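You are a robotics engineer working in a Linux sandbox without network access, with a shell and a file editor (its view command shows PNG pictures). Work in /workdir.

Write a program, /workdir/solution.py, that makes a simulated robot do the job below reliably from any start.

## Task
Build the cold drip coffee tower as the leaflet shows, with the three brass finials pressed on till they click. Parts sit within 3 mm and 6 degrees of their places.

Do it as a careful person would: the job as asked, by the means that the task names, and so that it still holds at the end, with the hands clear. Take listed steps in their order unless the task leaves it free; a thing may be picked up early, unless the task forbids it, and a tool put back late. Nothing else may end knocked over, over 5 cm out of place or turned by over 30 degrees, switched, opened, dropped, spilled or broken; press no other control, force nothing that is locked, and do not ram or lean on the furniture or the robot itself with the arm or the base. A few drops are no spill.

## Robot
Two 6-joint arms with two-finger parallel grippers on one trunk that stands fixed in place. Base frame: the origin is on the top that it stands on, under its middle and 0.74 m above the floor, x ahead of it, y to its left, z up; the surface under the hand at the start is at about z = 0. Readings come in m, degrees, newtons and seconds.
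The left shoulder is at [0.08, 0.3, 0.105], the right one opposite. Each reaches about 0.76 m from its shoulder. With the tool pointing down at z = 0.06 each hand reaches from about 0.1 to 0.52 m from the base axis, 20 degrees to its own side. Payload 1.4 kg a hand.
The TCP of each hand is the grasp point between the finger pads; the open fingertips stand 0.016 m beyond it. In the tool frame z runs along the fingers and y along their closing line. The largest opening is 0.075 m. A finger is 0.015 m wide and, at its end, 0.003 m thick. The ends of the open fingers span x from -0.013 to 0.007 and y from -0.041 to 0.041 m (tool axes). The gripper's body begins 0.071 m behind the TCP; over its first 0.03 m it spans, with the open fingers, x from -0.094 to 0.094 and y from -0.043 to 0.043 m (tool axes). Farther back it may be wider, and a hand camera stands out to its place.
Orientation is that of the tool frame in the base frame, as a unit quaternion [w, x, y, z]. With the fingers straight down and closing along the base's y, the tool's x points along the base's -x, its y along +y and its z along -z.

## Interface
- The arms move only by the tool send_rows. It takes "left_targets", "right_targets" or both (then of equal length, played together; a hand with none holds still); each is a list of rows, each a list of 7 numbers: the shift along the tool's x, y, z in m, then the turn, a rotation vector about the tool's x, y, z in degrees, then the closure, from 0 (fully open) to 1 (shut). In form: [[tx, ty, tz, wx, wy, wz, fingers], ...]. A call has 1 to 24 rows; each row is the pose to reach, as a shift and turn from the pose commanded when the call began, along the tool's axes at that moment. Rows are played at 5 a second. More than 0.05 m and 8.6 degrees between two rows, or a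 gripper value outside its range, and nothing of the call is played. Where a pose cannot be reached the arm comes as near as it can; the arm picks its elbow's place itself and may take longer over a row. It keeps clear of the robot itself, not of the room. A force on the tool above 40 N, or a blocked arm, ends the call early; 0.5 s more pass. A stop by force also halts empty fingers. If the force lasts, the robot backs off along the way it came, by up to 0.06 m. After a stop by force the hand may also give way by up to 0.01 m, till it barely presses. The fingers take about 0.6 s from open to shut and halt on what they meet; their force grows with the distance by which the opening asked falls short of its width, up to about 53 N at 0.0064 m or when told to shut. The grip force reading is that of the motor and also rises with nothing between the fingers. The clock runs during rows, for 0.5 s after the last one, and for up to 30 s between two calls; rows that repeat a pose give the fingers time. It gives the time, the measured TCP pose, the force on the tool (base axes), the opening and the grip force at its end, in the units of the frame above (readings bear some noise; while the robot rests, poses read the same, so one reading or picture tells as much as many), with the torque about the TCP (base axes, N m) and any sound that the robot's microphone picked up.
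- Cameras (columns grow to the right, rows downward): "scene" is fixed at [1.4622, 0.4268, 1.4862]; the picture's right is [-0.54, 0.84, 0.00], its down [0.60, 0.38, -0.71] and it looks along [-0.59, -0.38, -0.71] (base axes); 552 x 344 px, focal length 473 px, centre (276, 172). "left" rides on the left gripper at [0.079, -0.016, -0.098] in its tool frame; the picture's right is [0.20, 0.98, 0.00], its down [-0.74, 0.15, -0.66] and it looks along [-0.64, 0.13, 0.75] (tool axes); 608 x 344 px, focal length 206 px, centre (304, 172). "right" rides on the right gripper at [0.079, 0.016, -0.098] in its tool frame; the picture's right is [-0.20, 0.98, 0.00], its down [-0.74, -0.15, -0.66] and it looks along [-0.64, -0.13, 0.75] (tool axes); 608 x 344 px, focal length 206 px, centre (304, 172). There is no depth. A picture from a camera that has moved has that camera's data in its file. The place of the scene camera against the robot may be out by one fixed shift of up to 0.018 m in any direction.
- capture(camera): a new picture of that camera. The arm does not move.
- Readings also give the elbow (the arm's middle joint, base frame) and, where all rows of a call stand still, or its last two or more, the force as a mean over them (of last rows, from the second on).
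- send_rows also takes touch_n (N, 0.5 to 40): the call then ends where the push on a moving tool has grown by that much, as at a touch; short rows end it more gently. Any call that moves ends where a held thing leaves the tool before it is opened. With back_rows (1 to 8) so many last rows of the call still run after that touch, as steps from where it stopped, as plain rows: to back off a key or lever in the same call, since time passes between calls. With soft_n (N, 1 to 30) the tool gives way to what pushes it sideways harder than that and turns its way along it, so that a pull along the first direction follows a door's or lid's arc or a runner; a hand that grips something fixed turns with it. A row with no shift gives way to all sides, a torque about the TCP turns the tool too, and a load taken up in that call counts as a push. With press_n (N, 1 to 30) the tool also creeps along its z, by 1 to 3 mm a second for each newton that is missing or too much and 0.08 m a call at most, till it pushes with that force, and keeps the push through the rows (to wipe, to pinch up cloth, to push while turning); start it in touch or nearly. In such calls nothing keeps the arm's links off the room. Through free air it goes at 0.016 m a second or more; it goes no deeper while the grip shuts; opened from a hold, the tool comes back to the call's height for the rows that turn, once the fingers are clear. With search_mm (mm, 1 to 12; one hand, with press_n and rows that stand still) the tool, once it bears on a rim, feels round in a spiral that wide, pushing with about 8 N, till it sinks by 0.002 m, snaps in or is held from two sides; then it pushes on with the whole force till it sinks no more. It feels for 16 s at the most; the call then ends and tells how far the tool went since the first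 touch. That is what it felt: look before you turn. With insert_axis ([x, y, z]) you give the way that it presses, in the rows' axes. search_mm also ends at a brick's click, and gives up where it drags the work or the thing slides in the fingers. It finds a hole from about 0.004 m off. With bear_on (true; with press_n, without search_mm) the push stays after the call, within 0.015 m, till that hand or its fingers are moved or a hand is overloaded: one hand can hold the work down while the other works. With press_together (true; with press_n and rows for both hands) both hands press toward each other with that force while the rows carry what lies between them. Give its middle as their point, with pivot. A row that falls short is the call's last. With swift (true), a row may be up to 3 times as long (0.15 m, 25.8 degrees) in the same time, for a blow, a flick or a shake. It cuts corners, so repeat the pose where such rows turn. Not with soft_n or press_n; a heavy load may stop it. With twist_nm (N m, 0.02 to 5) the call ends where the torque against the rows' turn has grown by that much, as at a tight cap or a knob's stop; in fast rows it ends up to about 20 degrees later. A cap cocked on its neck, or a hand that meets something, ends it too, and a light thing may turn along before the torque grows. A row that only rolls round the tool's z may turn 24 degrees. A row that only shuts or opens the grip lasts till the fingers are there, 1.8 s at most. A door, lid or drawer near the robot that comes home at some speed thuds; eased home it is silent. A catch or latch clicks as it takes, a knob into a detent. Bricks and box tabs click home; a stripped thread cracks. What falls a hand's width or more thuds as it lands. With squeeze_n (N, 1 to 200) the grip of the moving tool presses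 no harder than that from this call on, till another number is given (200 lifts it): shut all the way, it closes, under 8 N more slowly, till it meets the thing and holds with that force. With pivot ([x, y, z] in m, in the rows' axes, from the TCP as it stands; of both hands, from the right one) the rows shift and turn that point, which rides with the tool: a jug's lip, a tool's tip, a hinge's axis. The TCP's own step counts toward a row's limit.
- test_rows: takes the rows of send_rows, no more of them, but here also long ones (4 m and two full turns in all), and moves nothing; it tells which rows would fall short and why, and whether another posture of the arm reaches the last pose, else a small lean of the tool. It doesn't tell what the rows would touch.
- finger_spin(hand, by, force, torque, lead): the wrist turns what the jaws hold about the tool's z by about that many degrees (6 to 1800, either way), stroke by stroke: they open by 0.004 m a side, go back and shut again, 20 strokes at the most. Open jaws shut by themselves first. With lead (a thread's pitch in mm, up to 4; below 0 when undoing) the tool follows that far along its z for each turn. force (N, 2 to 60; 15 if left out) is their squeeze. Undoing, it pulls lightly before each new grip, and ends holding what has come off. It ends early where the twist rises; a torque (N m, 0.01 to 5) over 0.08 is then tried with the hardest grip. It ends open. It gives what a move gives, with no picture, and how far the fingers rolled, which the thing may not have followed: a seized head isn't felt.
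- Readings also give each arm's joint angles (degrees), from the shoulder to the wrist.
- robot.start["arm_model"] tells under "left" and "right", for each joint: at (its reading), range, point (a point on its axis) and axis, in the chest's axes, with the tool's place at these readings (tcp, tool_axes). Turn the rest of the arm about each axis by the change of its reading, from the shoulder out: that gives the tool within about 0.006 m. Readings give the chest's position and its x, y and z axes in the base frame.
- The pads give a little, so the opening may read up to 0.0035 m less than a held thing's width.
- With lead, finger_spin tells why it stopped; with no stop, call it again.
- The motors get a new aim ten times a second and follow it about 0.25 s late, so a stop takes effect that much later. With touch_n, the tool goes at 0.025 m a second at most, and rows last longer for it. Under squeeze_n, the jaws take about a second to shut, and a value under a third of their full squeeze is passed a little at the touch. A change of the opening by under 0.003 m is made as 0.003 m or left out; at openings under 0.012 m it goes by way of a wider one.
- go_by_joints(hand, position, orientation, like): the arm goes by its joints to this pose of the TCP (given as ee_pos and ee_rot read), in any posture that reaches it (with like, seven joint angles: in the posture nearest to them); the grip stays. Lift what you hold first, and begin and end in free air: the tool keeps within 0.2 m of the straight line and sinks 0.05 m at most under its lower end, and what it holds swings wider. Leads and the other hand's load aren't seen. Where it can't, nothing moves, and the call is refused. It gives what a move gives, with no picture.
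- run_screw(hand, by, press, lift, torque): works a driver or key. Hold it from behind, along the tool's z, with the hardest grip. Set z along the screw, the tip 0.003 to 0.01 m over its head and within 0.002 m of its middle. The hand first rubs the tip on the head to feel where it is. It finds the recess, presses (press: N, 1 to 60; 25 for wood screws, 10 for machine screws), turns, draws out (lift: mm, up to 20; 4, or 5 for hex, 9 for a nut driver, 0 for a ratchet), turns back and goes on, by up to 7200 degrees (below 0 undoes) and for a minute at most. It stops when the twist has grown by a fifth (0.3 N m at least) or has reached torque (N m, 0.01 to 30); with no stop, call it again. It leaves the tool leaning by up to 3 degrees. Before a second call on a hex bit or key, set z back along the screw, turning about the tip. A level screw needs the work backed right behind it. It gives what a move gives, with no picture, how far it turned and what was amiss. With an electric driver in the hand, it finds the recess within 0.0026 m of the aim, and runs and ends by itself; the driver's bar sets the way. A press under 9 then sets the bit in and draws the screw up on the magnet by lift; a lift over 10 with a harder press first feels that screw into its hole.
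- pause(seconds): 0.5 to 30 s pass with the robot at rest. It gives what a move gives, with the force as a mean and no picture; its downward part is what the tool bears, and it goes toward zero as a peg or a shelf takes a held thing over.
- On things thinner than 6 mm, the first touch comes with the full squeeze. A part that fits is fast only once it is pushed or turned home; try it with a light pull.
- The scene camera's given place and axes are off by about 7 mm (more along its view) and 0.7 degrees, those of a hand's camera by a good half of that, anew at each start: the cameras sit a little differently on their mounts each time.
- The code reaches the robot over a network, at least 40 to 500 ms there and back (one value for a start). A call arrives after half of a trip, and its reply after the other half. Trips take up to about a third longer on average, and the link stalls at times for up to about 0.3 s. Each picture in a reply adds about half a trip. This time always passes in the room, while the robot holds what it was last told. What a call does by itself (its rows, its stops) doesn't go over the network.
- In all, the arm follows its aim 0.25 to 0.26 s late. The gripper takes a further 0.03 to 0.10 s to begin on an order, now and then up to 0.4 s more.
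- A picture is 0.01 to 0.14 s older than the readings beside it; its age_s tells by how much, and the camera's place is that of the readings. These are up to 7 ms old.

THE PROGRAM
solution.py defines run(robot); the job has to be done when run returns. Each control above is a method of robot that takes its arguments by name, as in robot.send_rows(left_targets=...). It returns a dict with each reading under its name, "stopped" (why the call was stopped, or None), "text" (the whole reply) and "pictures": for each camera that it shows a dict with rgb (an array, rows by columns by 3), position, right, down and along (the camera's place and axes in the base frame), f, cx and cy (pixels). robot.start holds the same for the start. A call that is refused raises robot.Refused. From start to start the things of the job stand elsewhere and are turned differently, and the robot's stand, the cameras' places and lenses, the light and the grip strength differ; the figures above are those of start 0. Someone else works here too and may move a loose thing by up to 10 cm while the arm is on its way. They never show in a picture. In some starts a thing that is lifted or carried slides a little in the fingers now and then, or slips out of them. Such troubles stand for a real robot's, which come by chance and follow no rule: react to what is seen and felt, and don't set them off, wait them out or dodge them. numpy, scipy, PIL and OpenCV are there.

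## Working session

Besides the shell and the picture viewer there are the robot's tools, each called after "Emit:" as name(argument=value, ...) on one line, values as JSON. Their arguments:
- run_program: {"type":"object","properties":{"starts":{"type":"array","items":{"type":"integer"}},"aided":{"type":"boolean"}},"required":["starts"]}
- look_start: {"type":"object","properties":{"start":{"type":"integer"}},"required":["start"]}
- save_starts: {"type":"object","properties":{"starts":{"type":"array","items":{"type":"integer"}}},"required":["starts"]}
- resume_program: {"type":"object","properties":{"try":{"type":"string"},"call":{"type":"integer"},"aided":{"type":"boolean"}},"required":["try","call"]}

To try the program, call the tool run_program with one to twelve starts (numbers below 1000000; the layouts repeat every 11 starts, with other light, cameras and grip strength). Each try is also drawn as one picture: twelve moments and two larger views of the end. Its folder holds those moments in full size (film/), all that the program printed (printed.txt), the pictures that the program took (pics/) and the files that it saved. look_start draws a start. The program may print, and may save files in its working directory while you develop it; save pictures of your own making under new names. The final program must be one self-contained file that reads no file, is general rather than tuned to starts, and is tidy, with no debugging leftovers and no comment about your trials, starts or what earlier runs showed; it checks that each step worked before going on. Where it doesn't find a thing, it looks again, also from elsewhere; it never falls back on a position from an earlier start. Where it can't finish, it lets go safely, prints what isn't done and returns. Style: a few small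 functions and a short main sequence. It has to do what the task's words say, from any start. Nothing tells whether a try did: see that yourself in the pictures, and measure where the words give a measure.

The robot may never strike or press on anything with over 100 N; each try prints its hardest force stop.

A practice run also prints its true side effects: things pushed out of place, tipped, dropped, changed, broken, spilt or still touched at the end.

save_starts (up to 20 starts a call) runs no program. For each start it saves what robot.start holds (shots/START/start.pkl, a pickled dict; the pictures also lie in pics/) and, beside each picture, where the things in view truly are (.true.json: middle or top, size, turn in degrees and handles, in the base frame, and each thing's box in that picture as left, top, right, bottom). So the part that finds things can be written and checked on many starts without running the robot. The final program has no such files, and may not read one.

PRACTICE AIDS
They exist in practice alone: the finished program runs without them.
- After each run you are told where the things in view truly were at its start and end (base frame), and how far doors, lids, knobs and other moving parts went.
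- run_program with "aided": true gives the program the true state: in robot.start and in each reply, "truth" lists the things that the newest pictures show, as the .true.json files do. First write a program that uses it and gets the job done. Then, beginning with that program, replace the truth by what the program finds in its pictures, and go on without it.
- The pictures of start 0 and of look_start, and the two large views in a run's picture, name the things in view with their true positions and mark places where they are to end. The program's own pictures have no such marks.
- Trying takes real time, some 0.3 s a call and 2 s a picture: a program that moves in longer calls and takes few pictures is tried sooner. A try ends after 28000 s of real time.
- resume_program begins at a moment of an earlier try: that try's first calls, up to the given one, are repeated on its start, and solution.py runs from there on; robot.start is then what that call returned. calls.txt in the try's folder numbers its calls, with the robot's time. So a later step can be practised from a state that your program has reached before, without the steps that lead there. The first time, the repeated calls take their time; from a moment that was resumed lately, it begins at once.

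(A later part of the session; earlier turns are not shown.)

```bash
cd /workdir; cat src/p3* src/p4*
```

```text
# ---------------------------------------------------------------- what is believed

class Belief:
    """Mean and covariance of everything that is estimated. As a parent of things it stands for the room."""

    def __init__(self, size=250):
        self.mean, self.cov, self.used = np.zeros(size), np.zeros((size, size)), 0
        self.pose, self.jacobian = np.eye(4), np.zeros((6, size))

    def claim(self, sigma):
        slot = slice(self.used, self.used + len(sigma))
        self.used = slot.stop
        self.forget(slot, sigma)
        return slot

    def forget(self, slot, sigma, keep=0.0):
        """Keeps a share of the entries' values and lets them relax toward the given spread."""
        keep = keep + np.zeros(len(sigma))
        self.mean[slot] *= keep
        self.cov[slot] *= keep[:, None]
        self.cov[:, slot] *= keep
        self.loosen(slot, sigma * np.sqrt(1 - keep ** 2))

    def loosen(self, slot, sigma):
        self.cov[slot, slot] += np.diag(np.square(sigma))


class Thing:
    """A rigid thing that rides on its parent, off by an estimated twist. It has no parent until it is found."""

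    def __init__(self, belief, kind):
        self.belief, self.kind, self.shape = belief, kind, SHAPES.get(kind)
        self.slot, self.parent, self.built = belief.claim(np.zeros(6)), None, None

    def put(self, parent, pose, sigma, pivot=None):
        """Starts the estimate afresh. The spread is taken about the pivot, an upright frame by default."""
        pivot = shift(*pose[:3, 3]) if pivot is None else pivot
        self.parent, self.pivot, self.rest = parent, inv(parent.pose) @ pivot, inv(pivot) @ pose
        self.belief.forget(self.slot, sigma)

    def loosen(self, sigma):
        self.belief.loosen(self.slot, sigma)

    @property
    def known(self):
        return self.parent.known if isinstance(self.parent, Thing) else self.parent is not None

    @property
    def anchor(self):
        return self.parent.pose @ self.pivot @ from_twist(self.belief.mean[self.slot])

    @property
    def pose(self):
        return self.anchor @ self.rest

    @property
    def jacobian(self):
        """The thing's twist about the origin for a change in each entry of the belief."""
        jacobian, axes = self.parent.jacobian.copy(), self.parent.pose @ self.pivot
        axes[:3, 3] = self.anchor[:3, 3]
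        jacobian[:, self.slot] = adjoint(axes)
        return jacobian


class Arm:
    """An arm whose joints truly stand off their readings, by a fixed part, a sag and some play."""
    OFFSET = np.array([0, -0.5, 1.0, 2.5, 0, 0])
    FIXED = np.r_[0.6, 0.8, 1.5, 1.5, 0.8, 1.0,  0, 0.1, 0.2, 0.5, 1.0, 0.1,  0, 0.3, 0, 0.1, 0.5, 0.3]
    PLAY = np.array([0.35, 0.3, 0.25, 0.3, 0.45, 0.45])
    MOUNT = shift(0.079, 0.016, -0.098) @ turn('z', 101.54) @ turn('x', -41.03)

    def __init__(self, belief, hand, reply):
        self.belief, self.hand, self.joints, self.cached = belief, hand, None, (None, None)
        self.errors = belief.claim(np.r_[self.FIXED, self.PLAY])
        self.stand = belief.claim(spread(9, 5, 0.6, 0))
        self.lens = belief.claim([0.009, 1.0, 1.0])
        self.camera, self.fingers = Thing(belief, 'camera'), Thing(belief, 'fingers')
        self.read(reply)
        self.camera.put(self, self.pose @ MIRROR[hand] @ self.MOUNT @ np.diag([MIRROR[hand][1, 1], 1, 1, 1]),
                        spread(3.5, 3.5, 0.4, 0.4))
        self.fingers.put(self, self.pose, np.zeros(6))
        self.command, self.closure, self.way = self.joints, 0.0, np.zeros(6)
        self.table_colour, self.load = None, None

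    def read(self, reply):
        joints = np.array(reply[self.hand + '_joint angles'])[[0, 1, 3, 4, 5, 6]]
        if self.joints is not None:
            travel = abs(joints - self.joints)
            self.belief.forget(slice(self.errors.stop - 6, self.errors.stop), self.PLAY,
                               np.exp(-travel / 8 - 0.06 * (travel.max() > 0.15)))
        self.reply, self.joints, self.opening = reply, joints, reply[self.hand + '_opening']
        self.terms, self.fingers.shape = self.error_terms(joints), jaws(round(self.opening, 4))

    def error_terms(self, joints):
        load = gravity_torques(self.hand, joints)
        return np.hstack([np.diag(term) for term in (np.ones(6), load, np.tanh(load / 0.1), np.ones(6))])

    def reading_for(self, joints):
        """What the joints will read when they truly stand at these angles."""
        terms = self.error_terms(joints - self.true_joints + self.joints)
        terms[:, -6:] *= np.exp(-abs(joints - self.true_joints) / 8)
        return joints - self.OFFSET - terms @ self.belief.mean[self.errors]

    @property
    def true_joints(self):
        return self.joints + self.OFFSET + self.terms @ self.belief.mean[self.errors]

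    @property
    def base(self):
        return shift(0.005, 0, -0.002) @ turn('y', -0.6) @ from_twist(self.belief.mean[self.stand])

    def frames(self, joints):
        base = self.base
        return [base @ frame for frame in forward(self.hand, joints)]

    def reach(self, tool):
        """True joint angles for a tool frame or a stack of them; NaN where there are none."""
        return inverse(self.hand, inv(self.base) @ tool)

    def headroom(self, joints):
        """How many degrees true postures keep from the joints' limits, and from the wrist's lock."""
        readings = joints - self.true_joints + self.joints
        return np.nan_to_num(np.minimum(readings - LIMITS[0], LIMITS[1] - readings).min(-1), nan=-90)

    def relieved(self, tools, pivots):
        """Tool frames, tipped up about pivot frames as far as the limit of the wrist's pitch demands."""
        for _ in range(5):
            joints = np.nan_to_num(self.reach(tools))
            excess = np.maximum((joints - self.true_joints + self.joints)[..., 3] + 2.5 - LIMITS[1, 3], 0)
            about = shift(*np.moveaxis(pivots[..., :3, 3], -1, 0)) @ turn('z', joints[..., 0] * MIRROR[self.hand][1, 1])
            tools = about @ turn('y', -0.55 * excess) @ inv(about) @ tools
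        return tools

    @property
    def links(self):
        key = np.r_[self.true_joints, self.belief.mean[self.stand]].tobytes()
        if key != self.cached[0]:
            self.cached = key, self.frames(self.true_joints)
        return self.cached[1]

    @property
    def pose(self):
        return self.links[-1]

    @property
    def jacobian(self):
        jacobian = self.belief.jacobian.copy()
        jacobian[:, self.errors] = np.radians(joint_twists(self.hand, self.links)) @ self.terms
        jacobian[:, self.stand] = np.eye(6)
        return jacobian

    def bodies(self, frames):
        return [(shape, frames[number] @ MIRROR[self.hand]) for number, shape in LINKS]

    def camera_at(self, tools):
        return tools @ inv(self.pose) @ self.camera.pose


# ---------------------------------------------------------------- seeing

# Mean and spread of log(red / green), log(blue / green) and log(brightness), each against the table's.
COLOURS = {
    'faint': ((0, 0, 0), (0.04, 0.04, 0.35)),
    'walnut': ((0.38, -0.32, -0.3), (0.07, 0.09, 0.45)),
    'oak': ((0.33, -0.47, -0.25), (0.06, 0.09, 0.45)),
    'ebony': ((0.32, -0.32, -1.35), (0.09, 0.13, 0.35)),
    'brass': ((0.38, -1.05, -0.6), (0.13, 0.33, 0.65)),
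    'red': ((0.9, -0.15, -0.5), (0.25, 0.15, 0.5)),
    'white': ((0.12, -0.15, 0.25), (0.05, 0.06, 0.3)),
    'steel': ((0.10, -0.08, 0.0), (0.05, 0.06, 0.6)),
    'black': ((0.12, -0.08, -0.7), (0.06, 0.07, 0.45)),
    'rubber': ((0.04, 0.02, -1.4), (0.08, 0.08, 0.45)),
    'hand': ((0.11, -0.09, -1.1), (0.08, 0.08, 0.5)),
    'glass': ((-0.05, -0.07, -0.1), (0.06, 0.07, 0.35)),
}
MATERIALS = list(COLOURS)
SHADES, SHADE_SPREADS = np.array(list(COLOURS.values())).transpose(1, 0, 2)
GLASS, FAINT = MATERIALS.index('glass'), MATERIALS.index('faint')


def sample(image, pixels):
    """Interpolated values of an image at any array of (column, row) places."""
    flat = pixels.reshape(-1, 2).astype(np.float32)
    grid = np.pad(flat, ((0, -len(flat) % 512 + 512), (0, 0))).reshape(-1, 512, 2)
    values = cv2.remap(image, grid, None, cv2.INTER_LINEAR, borderMode=cv2.BORDER_REPLICATE)
    return values.reshape(-1, 3)[:len(flat)].reshape(pixels.shape[:-1] + (3,))


def unlikeness(colour, material):
    return np.square((colour - SHADES[material]) / SHADE_SPREADS[material]).sum(-1)


def likeness(colour, material):
    return 1 / (1 + (unlikeness(colour, material) / 6) ** 2)


def tint(colour):
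    """Grows with each layer of glass in front of a colour; about 0 for the bare table."""
    return 0.21 - np.hypot(colour[..., 0] + 0.12, colour[..., 1] + 0.17)


def support(inner, outer, material):
    """From 0 to 1, how well two colours pass for a material's edge and whatever lies beyond it."""
    step = np.square((inner - outer) / [0.06, 0.06, 0.15]).sum(-1)
    step = np.where(material == GLASS, np.square(np.maximum(tint(inner) - tint(outer), 0) / 0.02), step)
    return step / (1 + step) * np.where(material == GLASS, 1, likeness(inner, material))


class View:
    """A picture from a hand's camera. It holds while the arms stand, or are recalled, as they were then."""

    def __init__(self, scene, arm, picture):
        self.scene, self.arm, self.belief, self.picture = scene, arm, scene.belief, picture
        self.rgb = cv2.GaussianBlur(picture['rgb'].astype(np.float32), (0, 0), 0.7)
        self.readings = {each: each.reply for each in scene.arms.values()}
        self.size = np.array(self.rgb.shape[1::-1])
        if arm.table_colour is None:
            arm.table_colour = self.table_colour()
        logs = np.log((self.rgb + 8) / (arm.table_colour + 8)).astype(np.float32)
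        self.colour = np.dstack([logs[..., 0] - logs[..., 1], logs[..., 2] - logs[..., 1], logs.mean(-1)])

    def recall(self):
        for arm, reply in self.readings.items():
            arm.read(reply)
        return self

    def table_colour(self):
        pixels, depth = self.project(np.mgrid[0.1:0.5:0.01, -0.6:0.4:0.01, 0:1].reshape(3, -1).T)
        rgb = sample(self.rgb, pixels[self.within(pixels, depth)])
        return np.median(rgb[(rgb[:, 2] > 1.08 * rgb[:, 0]) & (rgb[:, 2] > 70)], axis=0)

    @property
    def lens(self):
        zoom, *off = self.belief.mean[self.arm.lens]
        return self.picture['f'] * (1 + zoom), np.array([self.picture['cx'], self.picture['cy']]) - 0.5 + off

    def project(self, points):
        focal, centre = self.lens
        local = carry(inv(self.arm.camera.pose), points)
        return centre + focal * local[..., :2] / np.maximum(local[..., 2:], 1e-3), local[..., 2]

    def within(self, pixels, depth, border=4):
        return (depth > 0.02) & ((pixels > border) & (pixels < self.size - 1 - border)).all(-1)

    def hits(self, pixels, solids):
        """For each piece that some pixel's ray meets: its owner, the piece and the distances."""
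        (focal, centre), camera = self.lens, self.arm.camera.pose
        rays = unit(np.c_[(pixels - centre) / focal, np.ones(len(pixels))])
        for owner, shape, pose in solids:
            seen_from = inv(pose) @ camera
            eye, local = seen_from[:3, 3], rays @ seen_from[:3, :3].T
            if (local @ (shape.middle - eye)).max() ** 2 > norm(shape.middle - eye) ** 2 - shape.radius ** 2:
                for piece in shape.pieces:
                    yield owner, piece, piece.entry(eye, local)

    def contour(self, thing, spacing=3.5):
        """Points on the thing's visible outline: place, pixel, outward normal, material, room inside."""
        pose, camera, focal = thing.pose, self.arm.camera.pose, self.lens[0]
        eye, found = (inv(pose) @ camera)[:3, 3], []
        for number, part in enumerate(thing.shape.pieces + thing.shape.rims):
            start, end, inside = part.outline(eye)
            lengths = focal * norm(unit(start - eye) - unit(end - eye), axis=1)
            places = np.arange(spacing / 2, lengths.sum(), spacing)
            edge = np.searchsorted(lengths.cumsum(), places)
            points = end[edge] + (start - end)[edge] * ((lengths.cumsum()[edge] - places) / lengths[edge])[:, None]
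            normals = np.cross(start - eye, end - eye)[edge]
            normals *= np.sign((normals * (eye - inside[edge])).sum(1, keepdims=True))
            found.append(np.c_[points, normals, np.tile([MATERIALS.index(part.material), part.thickness, number],
                                                        (len(edge), 1))])
        found = np.concatenate(found)
        points = carry(pose, found[:, :3])
        pixels, depth = self.project(points)
        normals = unit((found[:, 3:6] @ pose[:3, :3].T @ camera[:3, :3])[:, :2])
        material, room = found[:, 6].astype(int), found[:, 7] * focal / np.maximum(depth, 0.02) / 2
        keep = self.within(pixels, depth) & (material != FAINT)
        if keep.any():
            keep[keep] = self.unhidden(thing, found[keep, 8], material[keep], pixels[keep], normals[keep],
                                       norm(points[keep] - camera[:3, 3], axis=1))
        return points[keep], pixels[keep], normals[keep], material[keep], room[keep]

    def unhidden(self, thing, number, material, pixels, normals, distance):
        """Leaves out what is covered, and edges that have their own material beyond them."""
        probes = np.concatenate([pixels + step * normals for step in (0, -3, 3)])
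        keep, on_rim = np.ones(len(pixels), bool), number >= len(thing.shape.pieces)
        for owner, piece, depth in self.hits(probes, self.scene.solids()):
            at, inside, beyond = depth.reshape(3, -1)
            own = owner is thing and number == thing.shape.pieces.index(piece)
            blends = (material == MATERIALS.index(piece.material)) & ~on_rim & np.isfinite(beyond)
            covers = (at < distance - 0.0007) | (np.minimum(inside, beyond) < distance - 0.012)
            keep &= own | ~(blends | covers & (piece.material != 'glass' or (material == GLASS) & (owner is not thing)))
        return keep

    def unknowns(self, thing):
        """Independent ways, one standard deviation each, in which the belief may be wrong about this sight."""
        apart = adjoint(inv(thing.anchor)) @ (thing.jacobian - self.arm.camera.jacobian)
        effect = np.r_[apart * np.r_[1, 1, 1, 0.1, 0.1, 0.1][:, None], np.eye(len(self.belief.mean))[self.arm.lens] * MM]
        variance, axes = np.linalg.eigh(effect @ self.belief.cov @ effect.T)
        keep = variance > 1e-13
        return self.belief.cov @ effect.T @ axes[:, keep] / np.sqrt(variance[keep])

    def motion(self, thing, points, ways):
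        """How far each point's pixel moves for each of the ways."""
        camera, focal = self.arm.camera.pose, self.lens[0]
        twists = adjoint(inv(camera)) @ (thing.jacobian - self.arm.camera.jacobian) @ ways
        local = carry(inv(camera), points)
        speed = twists[:3] + np.cross(twists[3:].T, local[:, None]).transpose(0, 2, 1)
        slope, lens = (local[:, :2] / local[:, 2:])[..., None], ways[self.arm.lens]
        return focal * ((speed[:, :2] - slope * speed[:, 2:]) / local[:, 2:, None] + slope * lens[0]) + lens[1:]

    def backing(self, pixels, normals, material, room, reach):
        inner = sample(self.colour, pixels - np.clip(room, 0.5, reach)[:, None] * normals)
        return support(inner, sample(self.colour, pixels + reach * normals), material)

    def rough_fit(self, thing, ways):
        """Searches the ways by random trials of shrinking spread for the best backed outline."""
        points, pixels, normals, material, room = self.contour(thing)
        pick = RANDOM.permutation(len(points))[:110]
        motion = self.motion(thing, points[pick], ways)
        variance, axes = np.linalg.eigh(np.einsum('nik,nil->kl', motion, motion) / len(pick))
        scale, axes = np.sqrt(variance[variance > 0.4]), axes[:, variance > 0.4]
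        if not len(scale):
            return np.zeros(ways.shape[1])
        count = int(np.clip(60 * np.prod(1 + scale / 2), 150, 5000))
        trials = RANDOM.normal(size=(count, len(scale))) * RANDOM.uniform(0.5, 1.7, (count, 1))
        for reach in [np.clip(scale.max() * share, 2, 6) for share in (0.5, 0.35, 0.2)] + [2, 1.5]:
            moved = pixels[pick] + (motion @ axes @ trials.T).transpose(2, 0, 1)
            backing = self.backing(moved, normals[pick], material[pick], room[pick], reach).mean(1)
            best = trials[np.argsort(np.square(trials).sum(1) / 2 - backing * min(len(points), 150) * 0.7)[:25]]
            jitter = RANDOM.normal(size=(300, len(scale))) * np.minimum(reach * 0.35 / scale, 0.5)
            trials = np.r_[best, np.tile(best, (12, 1)) + jitter]
        return axes @ best[0]

    def edges(self, pixels, normals, material, room, reach):
        """Offset of the likeliest edge along each normal, to a fraction of a pixel, and its backing."""
        steps = np.arange(-reach, reach + 0.01, 0.5)
        line = pixels + steps[:, None, None] * normals
        backing = self.backing(line, normals, material, room, 2)
        contrast = sample(self.rgb, line - np.clip(room, 0.5, 2)[:, None] * normals) - sample(self.rgb, line + 2 * normals)
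        slope = ((sample(self.rgb, line - normals / 2) - sample(self.rgb, line + normals / 2)) * unit(contrast)).sum(-1)
        best = (backing * np.sqrt(np.maximum(slope, 0)) * np.exp(-0.3 * (steps[:, None] / reach) ** 2)).argmax(0)
        each, near = np.arange(len(best)), np.arange(-1.5, 1.51, 0.25)
        line = pixels + (steps[best] + near[:, None])[..., None] * normals
        slope = ((sample(self.rgb, line - normals / 2) - sample(self.rgb, line + normals / 2))
                 * contrast[best, each]).sum(-1)
        slope = np.maximum(slope - 0.5 * slope.max(0), 0) + 1e-9
        return steps[best] + near @ slope / slope.sum(0), backing[best, each]

    def fit(self, thing, need=0.45, learn=True):
        """Fits the thing's outline and returns the share of it that was found, or None if it is out of sight.

        The belief takes the result only if that share is as high as needed.
        """
        if len(self.contour(thing)[0]) < 10:
            return None
        belief, prior, ways = self.belief, self.belief.mean.copy(), self.unknowns(thing)
        state, share = np.r_[self.rough_fit(thing, ways), 0], 0.0
        for reach, width in ((3, 1.2), (2, 0.7), (1.5, 0.5)):
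            belief.mean = prior + ways @ state[:-1]
            points, pixels, normals, material, room = self.contour(thing)
            if len(points) < 10:
                belief.mean = prior
                return 0.0
            offset, backing = self.edges(pixels, normals, material, room, reach)
            rows = np.c_[np.einsum('ni,nik->nk', normals, self.motion(thing, points, ways)), np.full(len(points), 0.25)]
            wanted = offset + rows[:, :-1] @ state[:-1]
            for _ in range(4):
                miss = wanted - rows @ state
                weight = backing ** 2 / (1 + (miss / width) ** 2) / (0.35 ** 2 * (1 + len(points) / 30))
                certainty = np.eye(len(state)) + rows.T @ (rows * weight[:, None])
                state = np.linalg.solve(certainty, rows.T @ (weight * wanted))
            share = np.mean((abs(wanted - rows @ state) < 0.8) & (backing > 0.35))
        belief.mean = prior
        if share >= need and learn:
            belief.mean = prior + ways @ state[:-1]
            belief.cov -= ways @ (np.eye(len(state)) - inv(certainty))[:-1, :-1] @ ways.T
        return share
```

```bash
cd /workdir; cat src/p5* src/p6* src/p7*
```

```text
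# ---------------------------------------------------------------- planning

KEEP_OUT = 0.032  # the arms refuse to come closer than this to the robot's other parts
LEVER = np.array([7, 7, 6, 4, 3, 2]) * MM  # about how far a degree of each joint moves the hand


class Scene:
    def __init__(self, robot):
        self.robot, self.belief, self.things = robot, Belief(), []
        self.arms = {hand: Arm(self.belief, hand, robot.start) for hand in MIRROR}
        self.safe_height = 0.27  # above all that may stand where it is not believed to

    def add(self, kind):
        self.things.append(Thing(self.belief, kind))
        return self.things[-1]

    def solids(self):
        """Owner, shape and pose of all that is known to stand in the room."""
        solids = [(thing, thing.shape, thing.pose) for thing in self.things if thing.known]
        for arm in self.arms.values():
            solids += [(arm, shape, pose) for shape, pose in arm.bodies(arm.links) + [(STAND, MIRROR[arm.hand])]]
            solids.append((arm.fingers, arm.fingers.shape, arm.pose))
        return solids + [(None, POLE, np.eye(4))]


class Space:
    """The room as one arm meets it. What its tool carries may come as close as it likes to the things touched."""

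    def __init__(self, scene, arm, touched=(), carried=None, expected=()):
        held = [(thing.shape, inv(arm.pose) @ thing.pose) for thing in (arm.fingers, arm.load) if thing]
        self.arm, self.carried, self.safe_height = arm, carried or held, scene.safe_height
        solids = [solid for solid in scene.solids() if solid[0] not in (arm, arm.fingers, arm.load or arm)]
        solids += [(None, shape, pose) for shape, pose in expected]
        self.owners, self.touched = [owner for owner, _, _ in solids], touched
        self.obstacles = [(shape, inv(pose), KEEP_OUT * (owner not in scene.things)) for owner, shape, pose in solids]
        self.balls = np.array([[*carry(pose, shape.middle[None])[0], shape.radius + KEEP_OUT] for _, shape, pose in solids])
        self.untouched = np.array([owner not in touched for owner in self.owners])

    def gaps(self, joints):
        """For a stack of postures: the gap to the nearest thing (0.03 at most), and that to the table."""
        frames = self.arm.frames(joints)
        bodies = self.arm.bodies(frames) + [(shape, frames[6] @ grip) for shape, grip in self.carried]
        own = [(STAND, MIRROR[self.arm.hand], 0), (bodies[0][0], inv(bodies[0][1]), 0)]
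        gap, height = np.full(len(joints), 0.03), np.full(len(joints), np.inf)
        for number, (shape, pose) in enumerate(bodies):
            middle = carry(pose, shape.middle[None])
            near = (norm(middle - self.balls[:, :3], axis=2) < self.balls[:, 3] + shape.radius + 0.03).any(0)
            near &= self.untouched | (number < len(LINKS))
            for solid, into, margin in [*itertools.compress(self.obstacles, near), *own * (number > 1)]:
                close = solid.box_distance(carry(into, middle)[:, 0]) < shape.radius + gap + margin
                if close.any():
                    distance = solid.distance(carry((into @ pose)[close], shape.dots)).min(1)
                    gap[close] = np.minimum(gap[close], distance - margin)
            if number > 0:
                height = np.minimum(height, carry(pose, shape.corners)[..., 2].min(1))
        return gap, height

    def ease(self, tools):
        """How easily rows of tool frames are reached: 1 or more is ample, below 0 is impossible."""
        joints = self.arm.reach(tools)
        ease = self.arm.headroom(joints).min(1) / 3
        wrist = (tools @ inv(FLANGE))[..., :2, 3] - (MIRROR[self.arm.hand] @ JOINTS[0][1])[:2, 3]
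        ease = np.minimum(ease, (norm(wrist, axis=-1).min(1) - 0.02) / 0.06)
        if (ease > 0).any():
            gap, height = self.gaps(joints[ease > 0].reshape(-1, 6))
            least = np.minimum(gap, np.where(height > 0.001, np.inf, height - 0.001)).reshape(-1, tools.shape[1]).min(1)
            ease[ease > 0] = np.minimum(ease[ease > 0], least / 0.015)
        return np.minimum(ease, 1) + 0.1 * np.minimum(ease, 2)

    def open_view(self, eye, target, spare, unless=()):
        """Whether nothing but the things named stands between the eye and what lies within spare of the target."""
        line = np.linspace(eye, target + unit(eye - target) * spare, 40)
        near = (norm(line[:, None] - self.balls[:, :3], axis=2) < self.balls[:, 3]).any(0)
        near &= [owner not in unless for owner in self.owners]
        return all(solid.distance(carry(into, line)).min() > 0.004
                   for solid, into, _ in itertools.compress(self.obstacles, near))


def off_centre(cameras, target):
    """How far a point lies from the part of the picture that the fingers leave free; 1 is that part's border."""
    right, down, ahead = np.einsum('ni,nij->jn', unit(target - cameras[:, :3, 3]), cameras[:, :3, :3])
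    return np.hypot(right / 0.75, (down + 0.33) / 0.28) + 9 * (ahead < 0)


def between(start, end, step):
    return np.linspace(start, end, 2 + int(norm((end - start) * LEVER) / step))


def route(space, start, goal):
    """Postures to pass through, well clear of things and, away from the ends, above all loose parts."""
    ends = np.array([start, goal])
    (end_gaps, end_heights), end_places = space.gaps(ends), space.arm.frames(ends)[6][:, :2, 3]

    def free_part(line):
        gap, height = space.gaps(line)
        away = norm((line[:, None] - ends) * LEVER, axis=2)
        aside = norm(space.arm.frames(line)[6][:, None, :2, 3] - end_places, axis=2)
        free = ((gap > np.minimum(0.027 * care, (end_gaps + 0.2 * care * away).min(1) - 0.001))
                & (height > np.minimum(space.safe_height, (end_heights + 0.7 * care * aside).min(1) - 0.003)))
        return line[:len(line) if free.all() else free.argmin()]

    def passable(first, last):
        line = between(first, last, 0.015)
        return len(free_part(line[1::4])) == len(line[1::4]) and len(free_part(line)) == len(line)

    for care in (1, 0.6, 0.3):
        path = [start, goal] if passable(start, goal) else grow_trees(free_part, ends)
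        if path:
            break
    else:
        raise Unreachable('no free way for the arm')
    for _ in range(40 * (len(path) > 2)):
        first, last = np.sort(RANDOM.choice(len(path) - 1, 2, replace=len(path) < 3))
        cut = [path[i] + (path[i + 1] - path[i]) * np.clip(RANDOM.uniform(-0.4, 1.4), 0, 1) for i in (first, last)]
        if first < last and passable(*cut):
            path = path[:first + 1] + cut + path[last + 1:]
            path = path[:1] + [joints for before, joints in zip(path, path[1:]) if norm(joints - before) > 1e-6]
    return path


def grow_trees(free_part, ends):
    """Grows a random tree from each end until the two meet; each node is the path that leads to it."""
    low = np.maximum(ends.min(0) - [35, 50, 60, 40, 25, 25], LIMITS[0] + 8)
    high = np.minimum(ends.max(0) + [35, 15, 25, 30, 25, 25], LIMITS[1] - 5)
    trees = [[[ends[0]]], [[ends[1]]]]
    for attempt in range(250):
        aim = RANDOM.uniform(low, high)
        for side, length in ((attempt % 2, 12), (1 - attempt % 2, None)):
            nearest = min(trees[side], key=lambda path: norm((path[-1] - aim) * LEVER))
            line = between(nearest[-1], aim, 0.015)[1:]
            reached = free_part(line[:length])
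            if not len(reached):
                break
            trees[side].append(nearest + [reached[-1]])
            if length is None and len(reached) == len(line):
                return trees[0][-1] + trees[1][-1][-2::-1]
            aim = reached[-1]
    return None


def viewpoint(space, target, distance, slope, across=None, spare=0.05, unless=()):
    """A posture from which the camera sees the target from about that far and at about that slope.

    The line of sight is square to the direction across, if one is given.
    """
    arm, found = space.arm, []
    low, high = np.array([[-120, -70, 25, -70, 28, -105], [150 if arm.hand == 'right' else 105, 70, 155, 84, 152, 105]])

    def seeing(joints):
        tools = arm.frames(joints)[6]
        cameras = arm.camera_at(tools)
        sight, astray = target - cameras[:, :3, 3], off_centre(cameras, target)
        cost = (2 * abs(np.log(norm(sight, axis=1) / distance)) + astray ** 2
                + abs(np.degrees(np.arcsin(-unit(sight)[:, 2])) - slope) / 25
                + 0.6 * norm((joints - arm.true_joints) * LEVER, axis=1))
        if across is not None:
            cost += 1.5 * (unit(sight[:, :2]) @ unit(across[:2])) ** 2
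        order = np.argsort(cost)
        order = order[((astray < 0.9) & (np.minimum(tools[:, 2, 3], cameras[:, 2, 3] - 0.02) > space.safe_height))[order]]
        for first in range(0, min(len(order), 900), 60):
            gap, height = space.gaps(joints[order[first:first + 60]])
            for index in order[first:first + 60][(gap >= 0.025) & (height > space.safe_height)]:
                if space.open_view(cameras[index, :3, 3], target, spare, unless):
                    yield joints[index]

    for scatter in (None, 14, 9, 5):
        trials = RANDOM.choice(found, 4000) + RANDOM.normal(0, scatter, (4000, 6)) if found else RANDOM.uniform(low, high, (30000, 6))
        found = list(itertools.islice(seeing(np.clip([*found, *trials], low, high)), 12))
    if not found:
        raise Unreachable('no place to look from')
    return found[0]


# ---------------------------------------------------------------- moving

BACKLASH = np.array([0.2, 0.2, 0.25, 0.3, 0.2, 0.2])  # command that friction swallows when a joint reverses
FULL_OPENING = 0.075


def send(scene, arm, commands, **options):
    """Plays a list of joint commands as rows."""
    for first in range(0, len(commands), 24):
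        batch, origin = np.array(commands[first:first + 24]), inv(forward(arm.hand, arm.command)[6])
        twists = [to_twist(origin @ tool) for tool in forward(arm.hand, batch)[6]]
        rows = [[*twist[:3].tolist(), *np.degrees(twist[3:]).tolist(), arm.closure] for twist in twists]
        reply = scene.robot.send_rows(**{arm.hand + '_targets': rows}, **options)
        for step in np.diff([arm.command, *batch], axis=0):
            arm.way = np.where(abs(step) > 0.02, np.sign(step), arm.way)
        for each in scene.arms.values():
            each.read(reply)
        arm.command = arm.joints if reply['stopped'] else batch[-1]
        if reply['stopped']:
            raise (Slipped if arm.load and arm.opening < 0.5 * arm.width else Trouble)(reply['stopped'])
    return reply


def travel(scene, arm, goal):
    """Takes the arm to a posture by a free way, slowly near both ends."""
    path = route(Space(scene, arm), arm.true_joints, goal)
    fine = np.concatenate([between(start, end, 0.002)[1:] for start, end in zip(path, path[1:])])
    tools = forward(arm.hand, fine)[6]
    spin = np.degrees(Rotation.from_matrix((inv(tools[:-1]) @ tools[1:])[:, :3, :3]).magnitude())
    step = np.r_[0, np.maximum.reduce([norm(np.diff(tools[:, :3, 3], axis=0), axis=1), spin * 0.006,
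                                       abs(np.diff(fine, axis=0)).max(1) * 0.004])]
    pace = np.minimum(0.01 + 0.3 * np.minimum(step.cumsum(), step.sum() - step.cumsum()), 0.036)
    rows = np.flatnonzero(np.diff(np.floor((step / pace).cumsum())))
    lag = arm.command - arm.joints - arm.way * BACKLASH / 2
    send(scene, arm, [arm.reading_for(fine[row]) + lag * (1 - row / len(fine)) for row in [*rows, len(fine) - 1]])


def glide(scene, arm, tool, pace=0.008):
    """Moves the tool straight to a frame near by, allowing for the joints' friction."""
    twist = to_twist(inv(arm.pose) @ tool)
    count = 1 + int(max(norm(twist[:3]), 0.15 * norm(twist[3:])) / pace)
    line = arm.reach(np.array([arm.pose @ from_twist(twist * (row + 1) / count) for row in range(count)]))
    if np.isnan(line).any() or abs(np.diff([arm.true_joints, *line], axis=0)).max() > 25:
        raise Unreachable('out of reach')
    change = line - arm.true_joints
    reverses = (abs(change[-1]) > 0.12) & (np.sign(change[-1]) != arm.way)
    commands = arm.command + change + reverses * np.sign(change[-1]) * BACKLASH
    return send(scene, arm, np.clip(commands, LIMITS[0] + 0.1, LIMITS[1] - 0.1))


def settle(scene, arm, thing, goal, within, pace=0.008):
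    """Glides until the fingers, or the thing that they hold, are believed to stand in the goal frame."""
    for _ in range(3):
        hold = inv(thing.pose) @ arm.pose
        tool = arm.relieved(goal @ hold, goal)
        if apart(thing.pose, tool @ inv(hold)) < within:
            break
        glide(scene, arm, tool, pace)


def push(scene, arm, point, force):
    """Sets the command so far beyond the readings that the soft joints press on a point with this force."""
    torques = np.r_[force, np.cross(point, force)] @ joint_twists(arm.hand, arm.links)
    command = np.clip(arm.joints + torques / STIFFNESS, LIMITS[0] + 0.1, LIMITS[1] - 0.1)
    return send(scene, arm, np.linspace(arm.command, command, 3 + int(abs(command - arm.command).max() / 2))[1:])


def apart(frame, goal):
    off = inv(goal) @ frame
    return max(norm(off[:3, 3] * [1, 1, 0.7]), 0.04 * norm(to_twist(off)[3:]))


def set_jaws(scene, arm, opening, **options):
    arm.closure = float(np.clip(1 - opening / FULL_OPENING, 0, 1))
    send(scene, arm, [arm.command] * 2, **options)


def look(scene, arm):
    return View(scene, arm, scene.robot.capture(camera=arm.hand)['pictures'][arm.hand])


# ---------------------------------------------------------------- finding

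# What stands in the rack, and where.
STOCK = [(kind, shift(x, y, z)) for kind, y, z in (('dark post', 0, 0.022), ('pale post', 0.05, 0.008), ('finial', -0.05, 0.022))
         for x in (-0.026, 0.024, 0.074)] + [('needle', shift(-0.074, 0, 0.004))]
SYMMETRY = {'base': 120, 'shelf': 120, 'rack': 360, 'leaflet': 360}  # all others are round
INVENTORY = [['base', 'shelf', 'shelf'], ['rack', 'leaflet'], ['drip dish', 'funnel', 'filter', 'spreader', 'lid'],
             ['carafe', 'coffee cylinder', 'globe']]
TABLE = (-0.2, -0.85), (0.58, 0.3)
SPOTS = {'right': [(0.28, -0.28, 0), (0.3, -0.45, 0), (0.22, -0.62, 0), (0.05, -0.55, 0), (-0.05, -0.6, 0.12),
                   (0.18, -0.35, 0), (0.36, -0.1, 0), (0.2, -0.05, 0), (0, -0.17, 0)],
         'left': [(0.36, 0.1, 0), (0.3, -0.1, 0), (0.14, 0.08, 0)]}
PARKED = {'right': np.array([-20, -25, 65, 80, 90, 0]), 'left': np.array([30, -25, 65, 75, 90, 0])}


def spins(kind):
    return turn('z', np.arange(0, 360, SYMMETRY.get(kind, 15)))


@functools.lru_cache(maxsize=None)
def sketch(kind):
    """Points on a thing and on the table round it, their materials, and which of them are on the thing."""
    points, materials = [], []
    for name, offset, count in [(kind, np.eye(4), 50)] + [(name, offset, 4) for name, offset in STOCK if kind == 'rack']:
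        shape = SHAPES[name]
        nearest = [shape.pieces[number].material
                   for number in np.argmin([piece.distance(shape.dots) for piece in shape.pieces], axis=0)]
        chosen = RANDOM.choice(np.flatnonzero(np.array(nearest) != 'faint'), count)
        points += [*carry(offset, shape.dots[chosen] * 0.9 + shape.middle * 0.1)]
        materials += [MATERIALS.index(nearest[number]) for number in chosen]
    foot, around = SHAPES[kind].corners * [1, 1, 0], ring(1, 0, 24)
    sides = ConvexHull(foot[:, :2]).equations
    middle = SHAPES[kind].middle * [1, 1, 0] if kind == 'leaflet' else np.zeros(3)
    reach = (0.012 - sides[:, :2] @ middle[:2] - sides[:, 2]) / np.maximum(around[:, :2] @ sides[:, :2].T, 1e-6)
    materials += [np.bincount(materials).argmax()] * len(around)
    return np.r_[points, middle + around * reach.min(1)[:, None]], np.array(materials), np.arange(len(materials)) < len(points)


def heat(view, kinds, poses):
    """For each kind and each of its poses: the likeness summed on the thing and round it, and the points counted."""
    grid = np.mgrid[4:view.size[0]:8, 4:view.size[1]:8].T
    covered = np.any([np.isfinite(depth) for _, _, depth in view.hits(grid.reshape(-1, 2), view.scene.solids())], axis=0)
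    covered = cv2.dilate(covered.reshape(grid.shape[:2]).astype(np.uint8), np.ones((2, 2))) > 0
    maps = np.array([likeness(view.colour, material) * (1 - likeness(view.colour, FAINT) ** 2)
                     for material in range(len(MATERIALS))])
    maps[GLASS] = np.clip(tint(view.colour) / 0.07, 0, 1)
    for kind in kinds:
        points, materials, inside = sketch(kind)
        sums, near = np.zeros((len(poses[kind]), 2, 2)), view.within(*view.project(poses[kind][:, :3, 3]), border=-40)
        pixels, depth = view.project(carry(poses[kind][near], points))
        column, row = np.moveaxis(np.clip(pixels, 0, view.size - 1).astype(int), -1, 0)
        weight = (view.within(pixels, depth) & ~covered[row // 8, column // 8]) / (1 + (depth / 0.45) ** 4)
        shares = np.c_[inside / inside.sum(), ~inside / (~inside).sum()]
        sums[near] = np.stack([(maps[materials, row, column] * weight) @ shares, weight @ shares], axis=1)
        yield sums


def guesses(views, kinds, low, high):
    """For each kind, the few upright poses within a rectangle that look most like it."""
    poses = {}
    for kind in kinds:
        step = 0.003 + 0.07 * SHAPES[kind].radius
        x, y, angle = np.mgrid[low[0]:high[0]:step, low[1]:high[1]:step, 0:SYMMETRY.get(kind, 1):15].reshape(3, -1)
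        poses[kind] = shift(x, y) @ turn('z', angle)
    for kind, sums in zip(kinds, map(sum, zip(*[list(heat(view.recall(), kinds, poses)) for view in views]))):
        score = (sums[:, 0] / (sums[:, 1] + [0.25, 0.05])) @ [1, -1]
        for _ in range(4):
            best = poses[kind][score.argmax()]
            if score.max() > 0.12:
                yield kind, best
            score[norm(poses[kind][:, :2, 3] - best[:2, 3], axis=1) < 0.6 * SHAPES[kind].radius] = 0


def weigh(scene, views, thing, pose):
    """Puts a thing near a pose and fits it to all views; returns the share of its outline that they bear out."""
    rough = thing.kind in SYMMETRY
    thing.put(scene.belief, pose, spread(10 if rough else 5, 0, 0, 6 * rough))
    lengths = np.array([len(view.recall().contour(thing)[0]) for view in views])
    best = np.argsort(-lengths)[:4]
    shares = [views[number].recall().fit(thing, need=0.4) or 0 for number in best]
    return shares @ lengths[best] / (lengths[best].sum() + 10)


def find(scene, views, things, low, high):
    """Seeks things that stand on the table within a rectangle; those that are not found stay without a parent."""
    belief, trials = scene.belief, []
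    for kind, pose in list(guesses(views, list({thing.kind: 0 for thing in things}), low, high)):
        thing, before = next(thing for thing in things if thing.kind == kind), (belief.mean.copy(), belief.cov.copy())
        trials.append((weigh(scene, views, thing, pose), kind, thing.pose))
        thing.parent, (belief.mean, belief.cov) = None, before
    say('find', ' '.join(f'{kind[:4]}:{share:.2f}@{pose[0,3]:.2f},{pose[1,3]:.2f}' for share, kind, pose in trials if share > 0.35))
    for share, kind, pose in sorted(trials, key=lambda trial: -trial[0]):
        thing = next((thing for thing in things if thing.kind == kind and not thing.parent), None)
        taken = any(other.shape.distance(carry(inv(other.pose) @ pose, np.array([[0, 0, 0.01]])))[0] < 0.01
                    for other in scene.things if other.known)
        if thing and share > 0.42 and not taken:
            weigh(scene, views, thing, pose)
    for view in views:
        view.recall()
        for thing in things:
            if thing.parent:
                view.fit(thing, need=0.6)


def look_at(scene, arm, spots, distance, slope):
    """A picture of each spot that the arm can get a view of; spots above the table are seen more from the side."""
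    views = []
    for spot in np.array(spots, float):
        try:
            travel(scene, arm, viewpoint(Space(scene, arm), spot, distance, slope - 200 * spot[2]))
            views.append(look(scene, arm))
        except Unreachable:
            continue
    return views


def sweep(scene, slope):
    """Pictures of the whole table from above."""
    views = []
    for hand, spots in SPOTS.items():
        views += look_at(scene, scene.arms[hand], spots, 0.4, slope)
        travel(scene, scene.arms[hand], PARKED[hand])
    return views


def survey(scene):
    """Finds everything on the table, the large and plain things first, and looks again for what is missing."""
    for hand, arm in scene.arms.items():
        View(scene, arm, scene.robot.start['pictures'][hand]).fit(arm.fingers)
    groups, views = [[scene.add(kind) for kind in kinds] for kinds in INVENTORY], []
    (base, *_), (rack, _) = groups[:2]
    stock = [(scene.add(kind), offset) for kind, offset in STOCK]
    for slope in (70, 58, 80):
        views += sweep(scene, slope)
        for group in groups * 2:
            if not all(thing.parent for thing in group):
                find(scene, views, [thing for thing in group if not thing.parent], *TABLE)
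            for thing, offset in stock:
                if rack.parent and not thing.parent:
                    thing.put(rack, rack.pose @ offset, spread(1.5, 1, 1, 0))
        if all(thing.parent for thing in scene.things):
            break
    base.built, scene.safe_height = 'base', 0.115
    set_jaws(scene, scene.arms['left'], 0.012)


def relocate(scene, thing):
    """Finds a thing again that is not where it was: first round about there, then anywhere on the table."""
    arm, old = scene.arms['right'], thing.pose
    spot, thing.parent = old[:3, 3] * [1, 1, 0], None
    views = look_at(scene, arm, spot + ring(0.05, 0, 3), 0.3, 65)
    find(scene, views, [thing], spot[:2] - 0.13, spot[:2] + 0.13)
    if not thing.parent:
        find(scene, views + sweep(scene, 70), [thing], *TABLE)
    if not thing.parent:
        raise Trouble(f'the {thing.kind} is not to be found')
    thing.rest = thing.rest @ min(spins(thing.kind), key=lambda spin: norm(to_twist(inv(old) @ thing.pose @ spin)[3:]))
```

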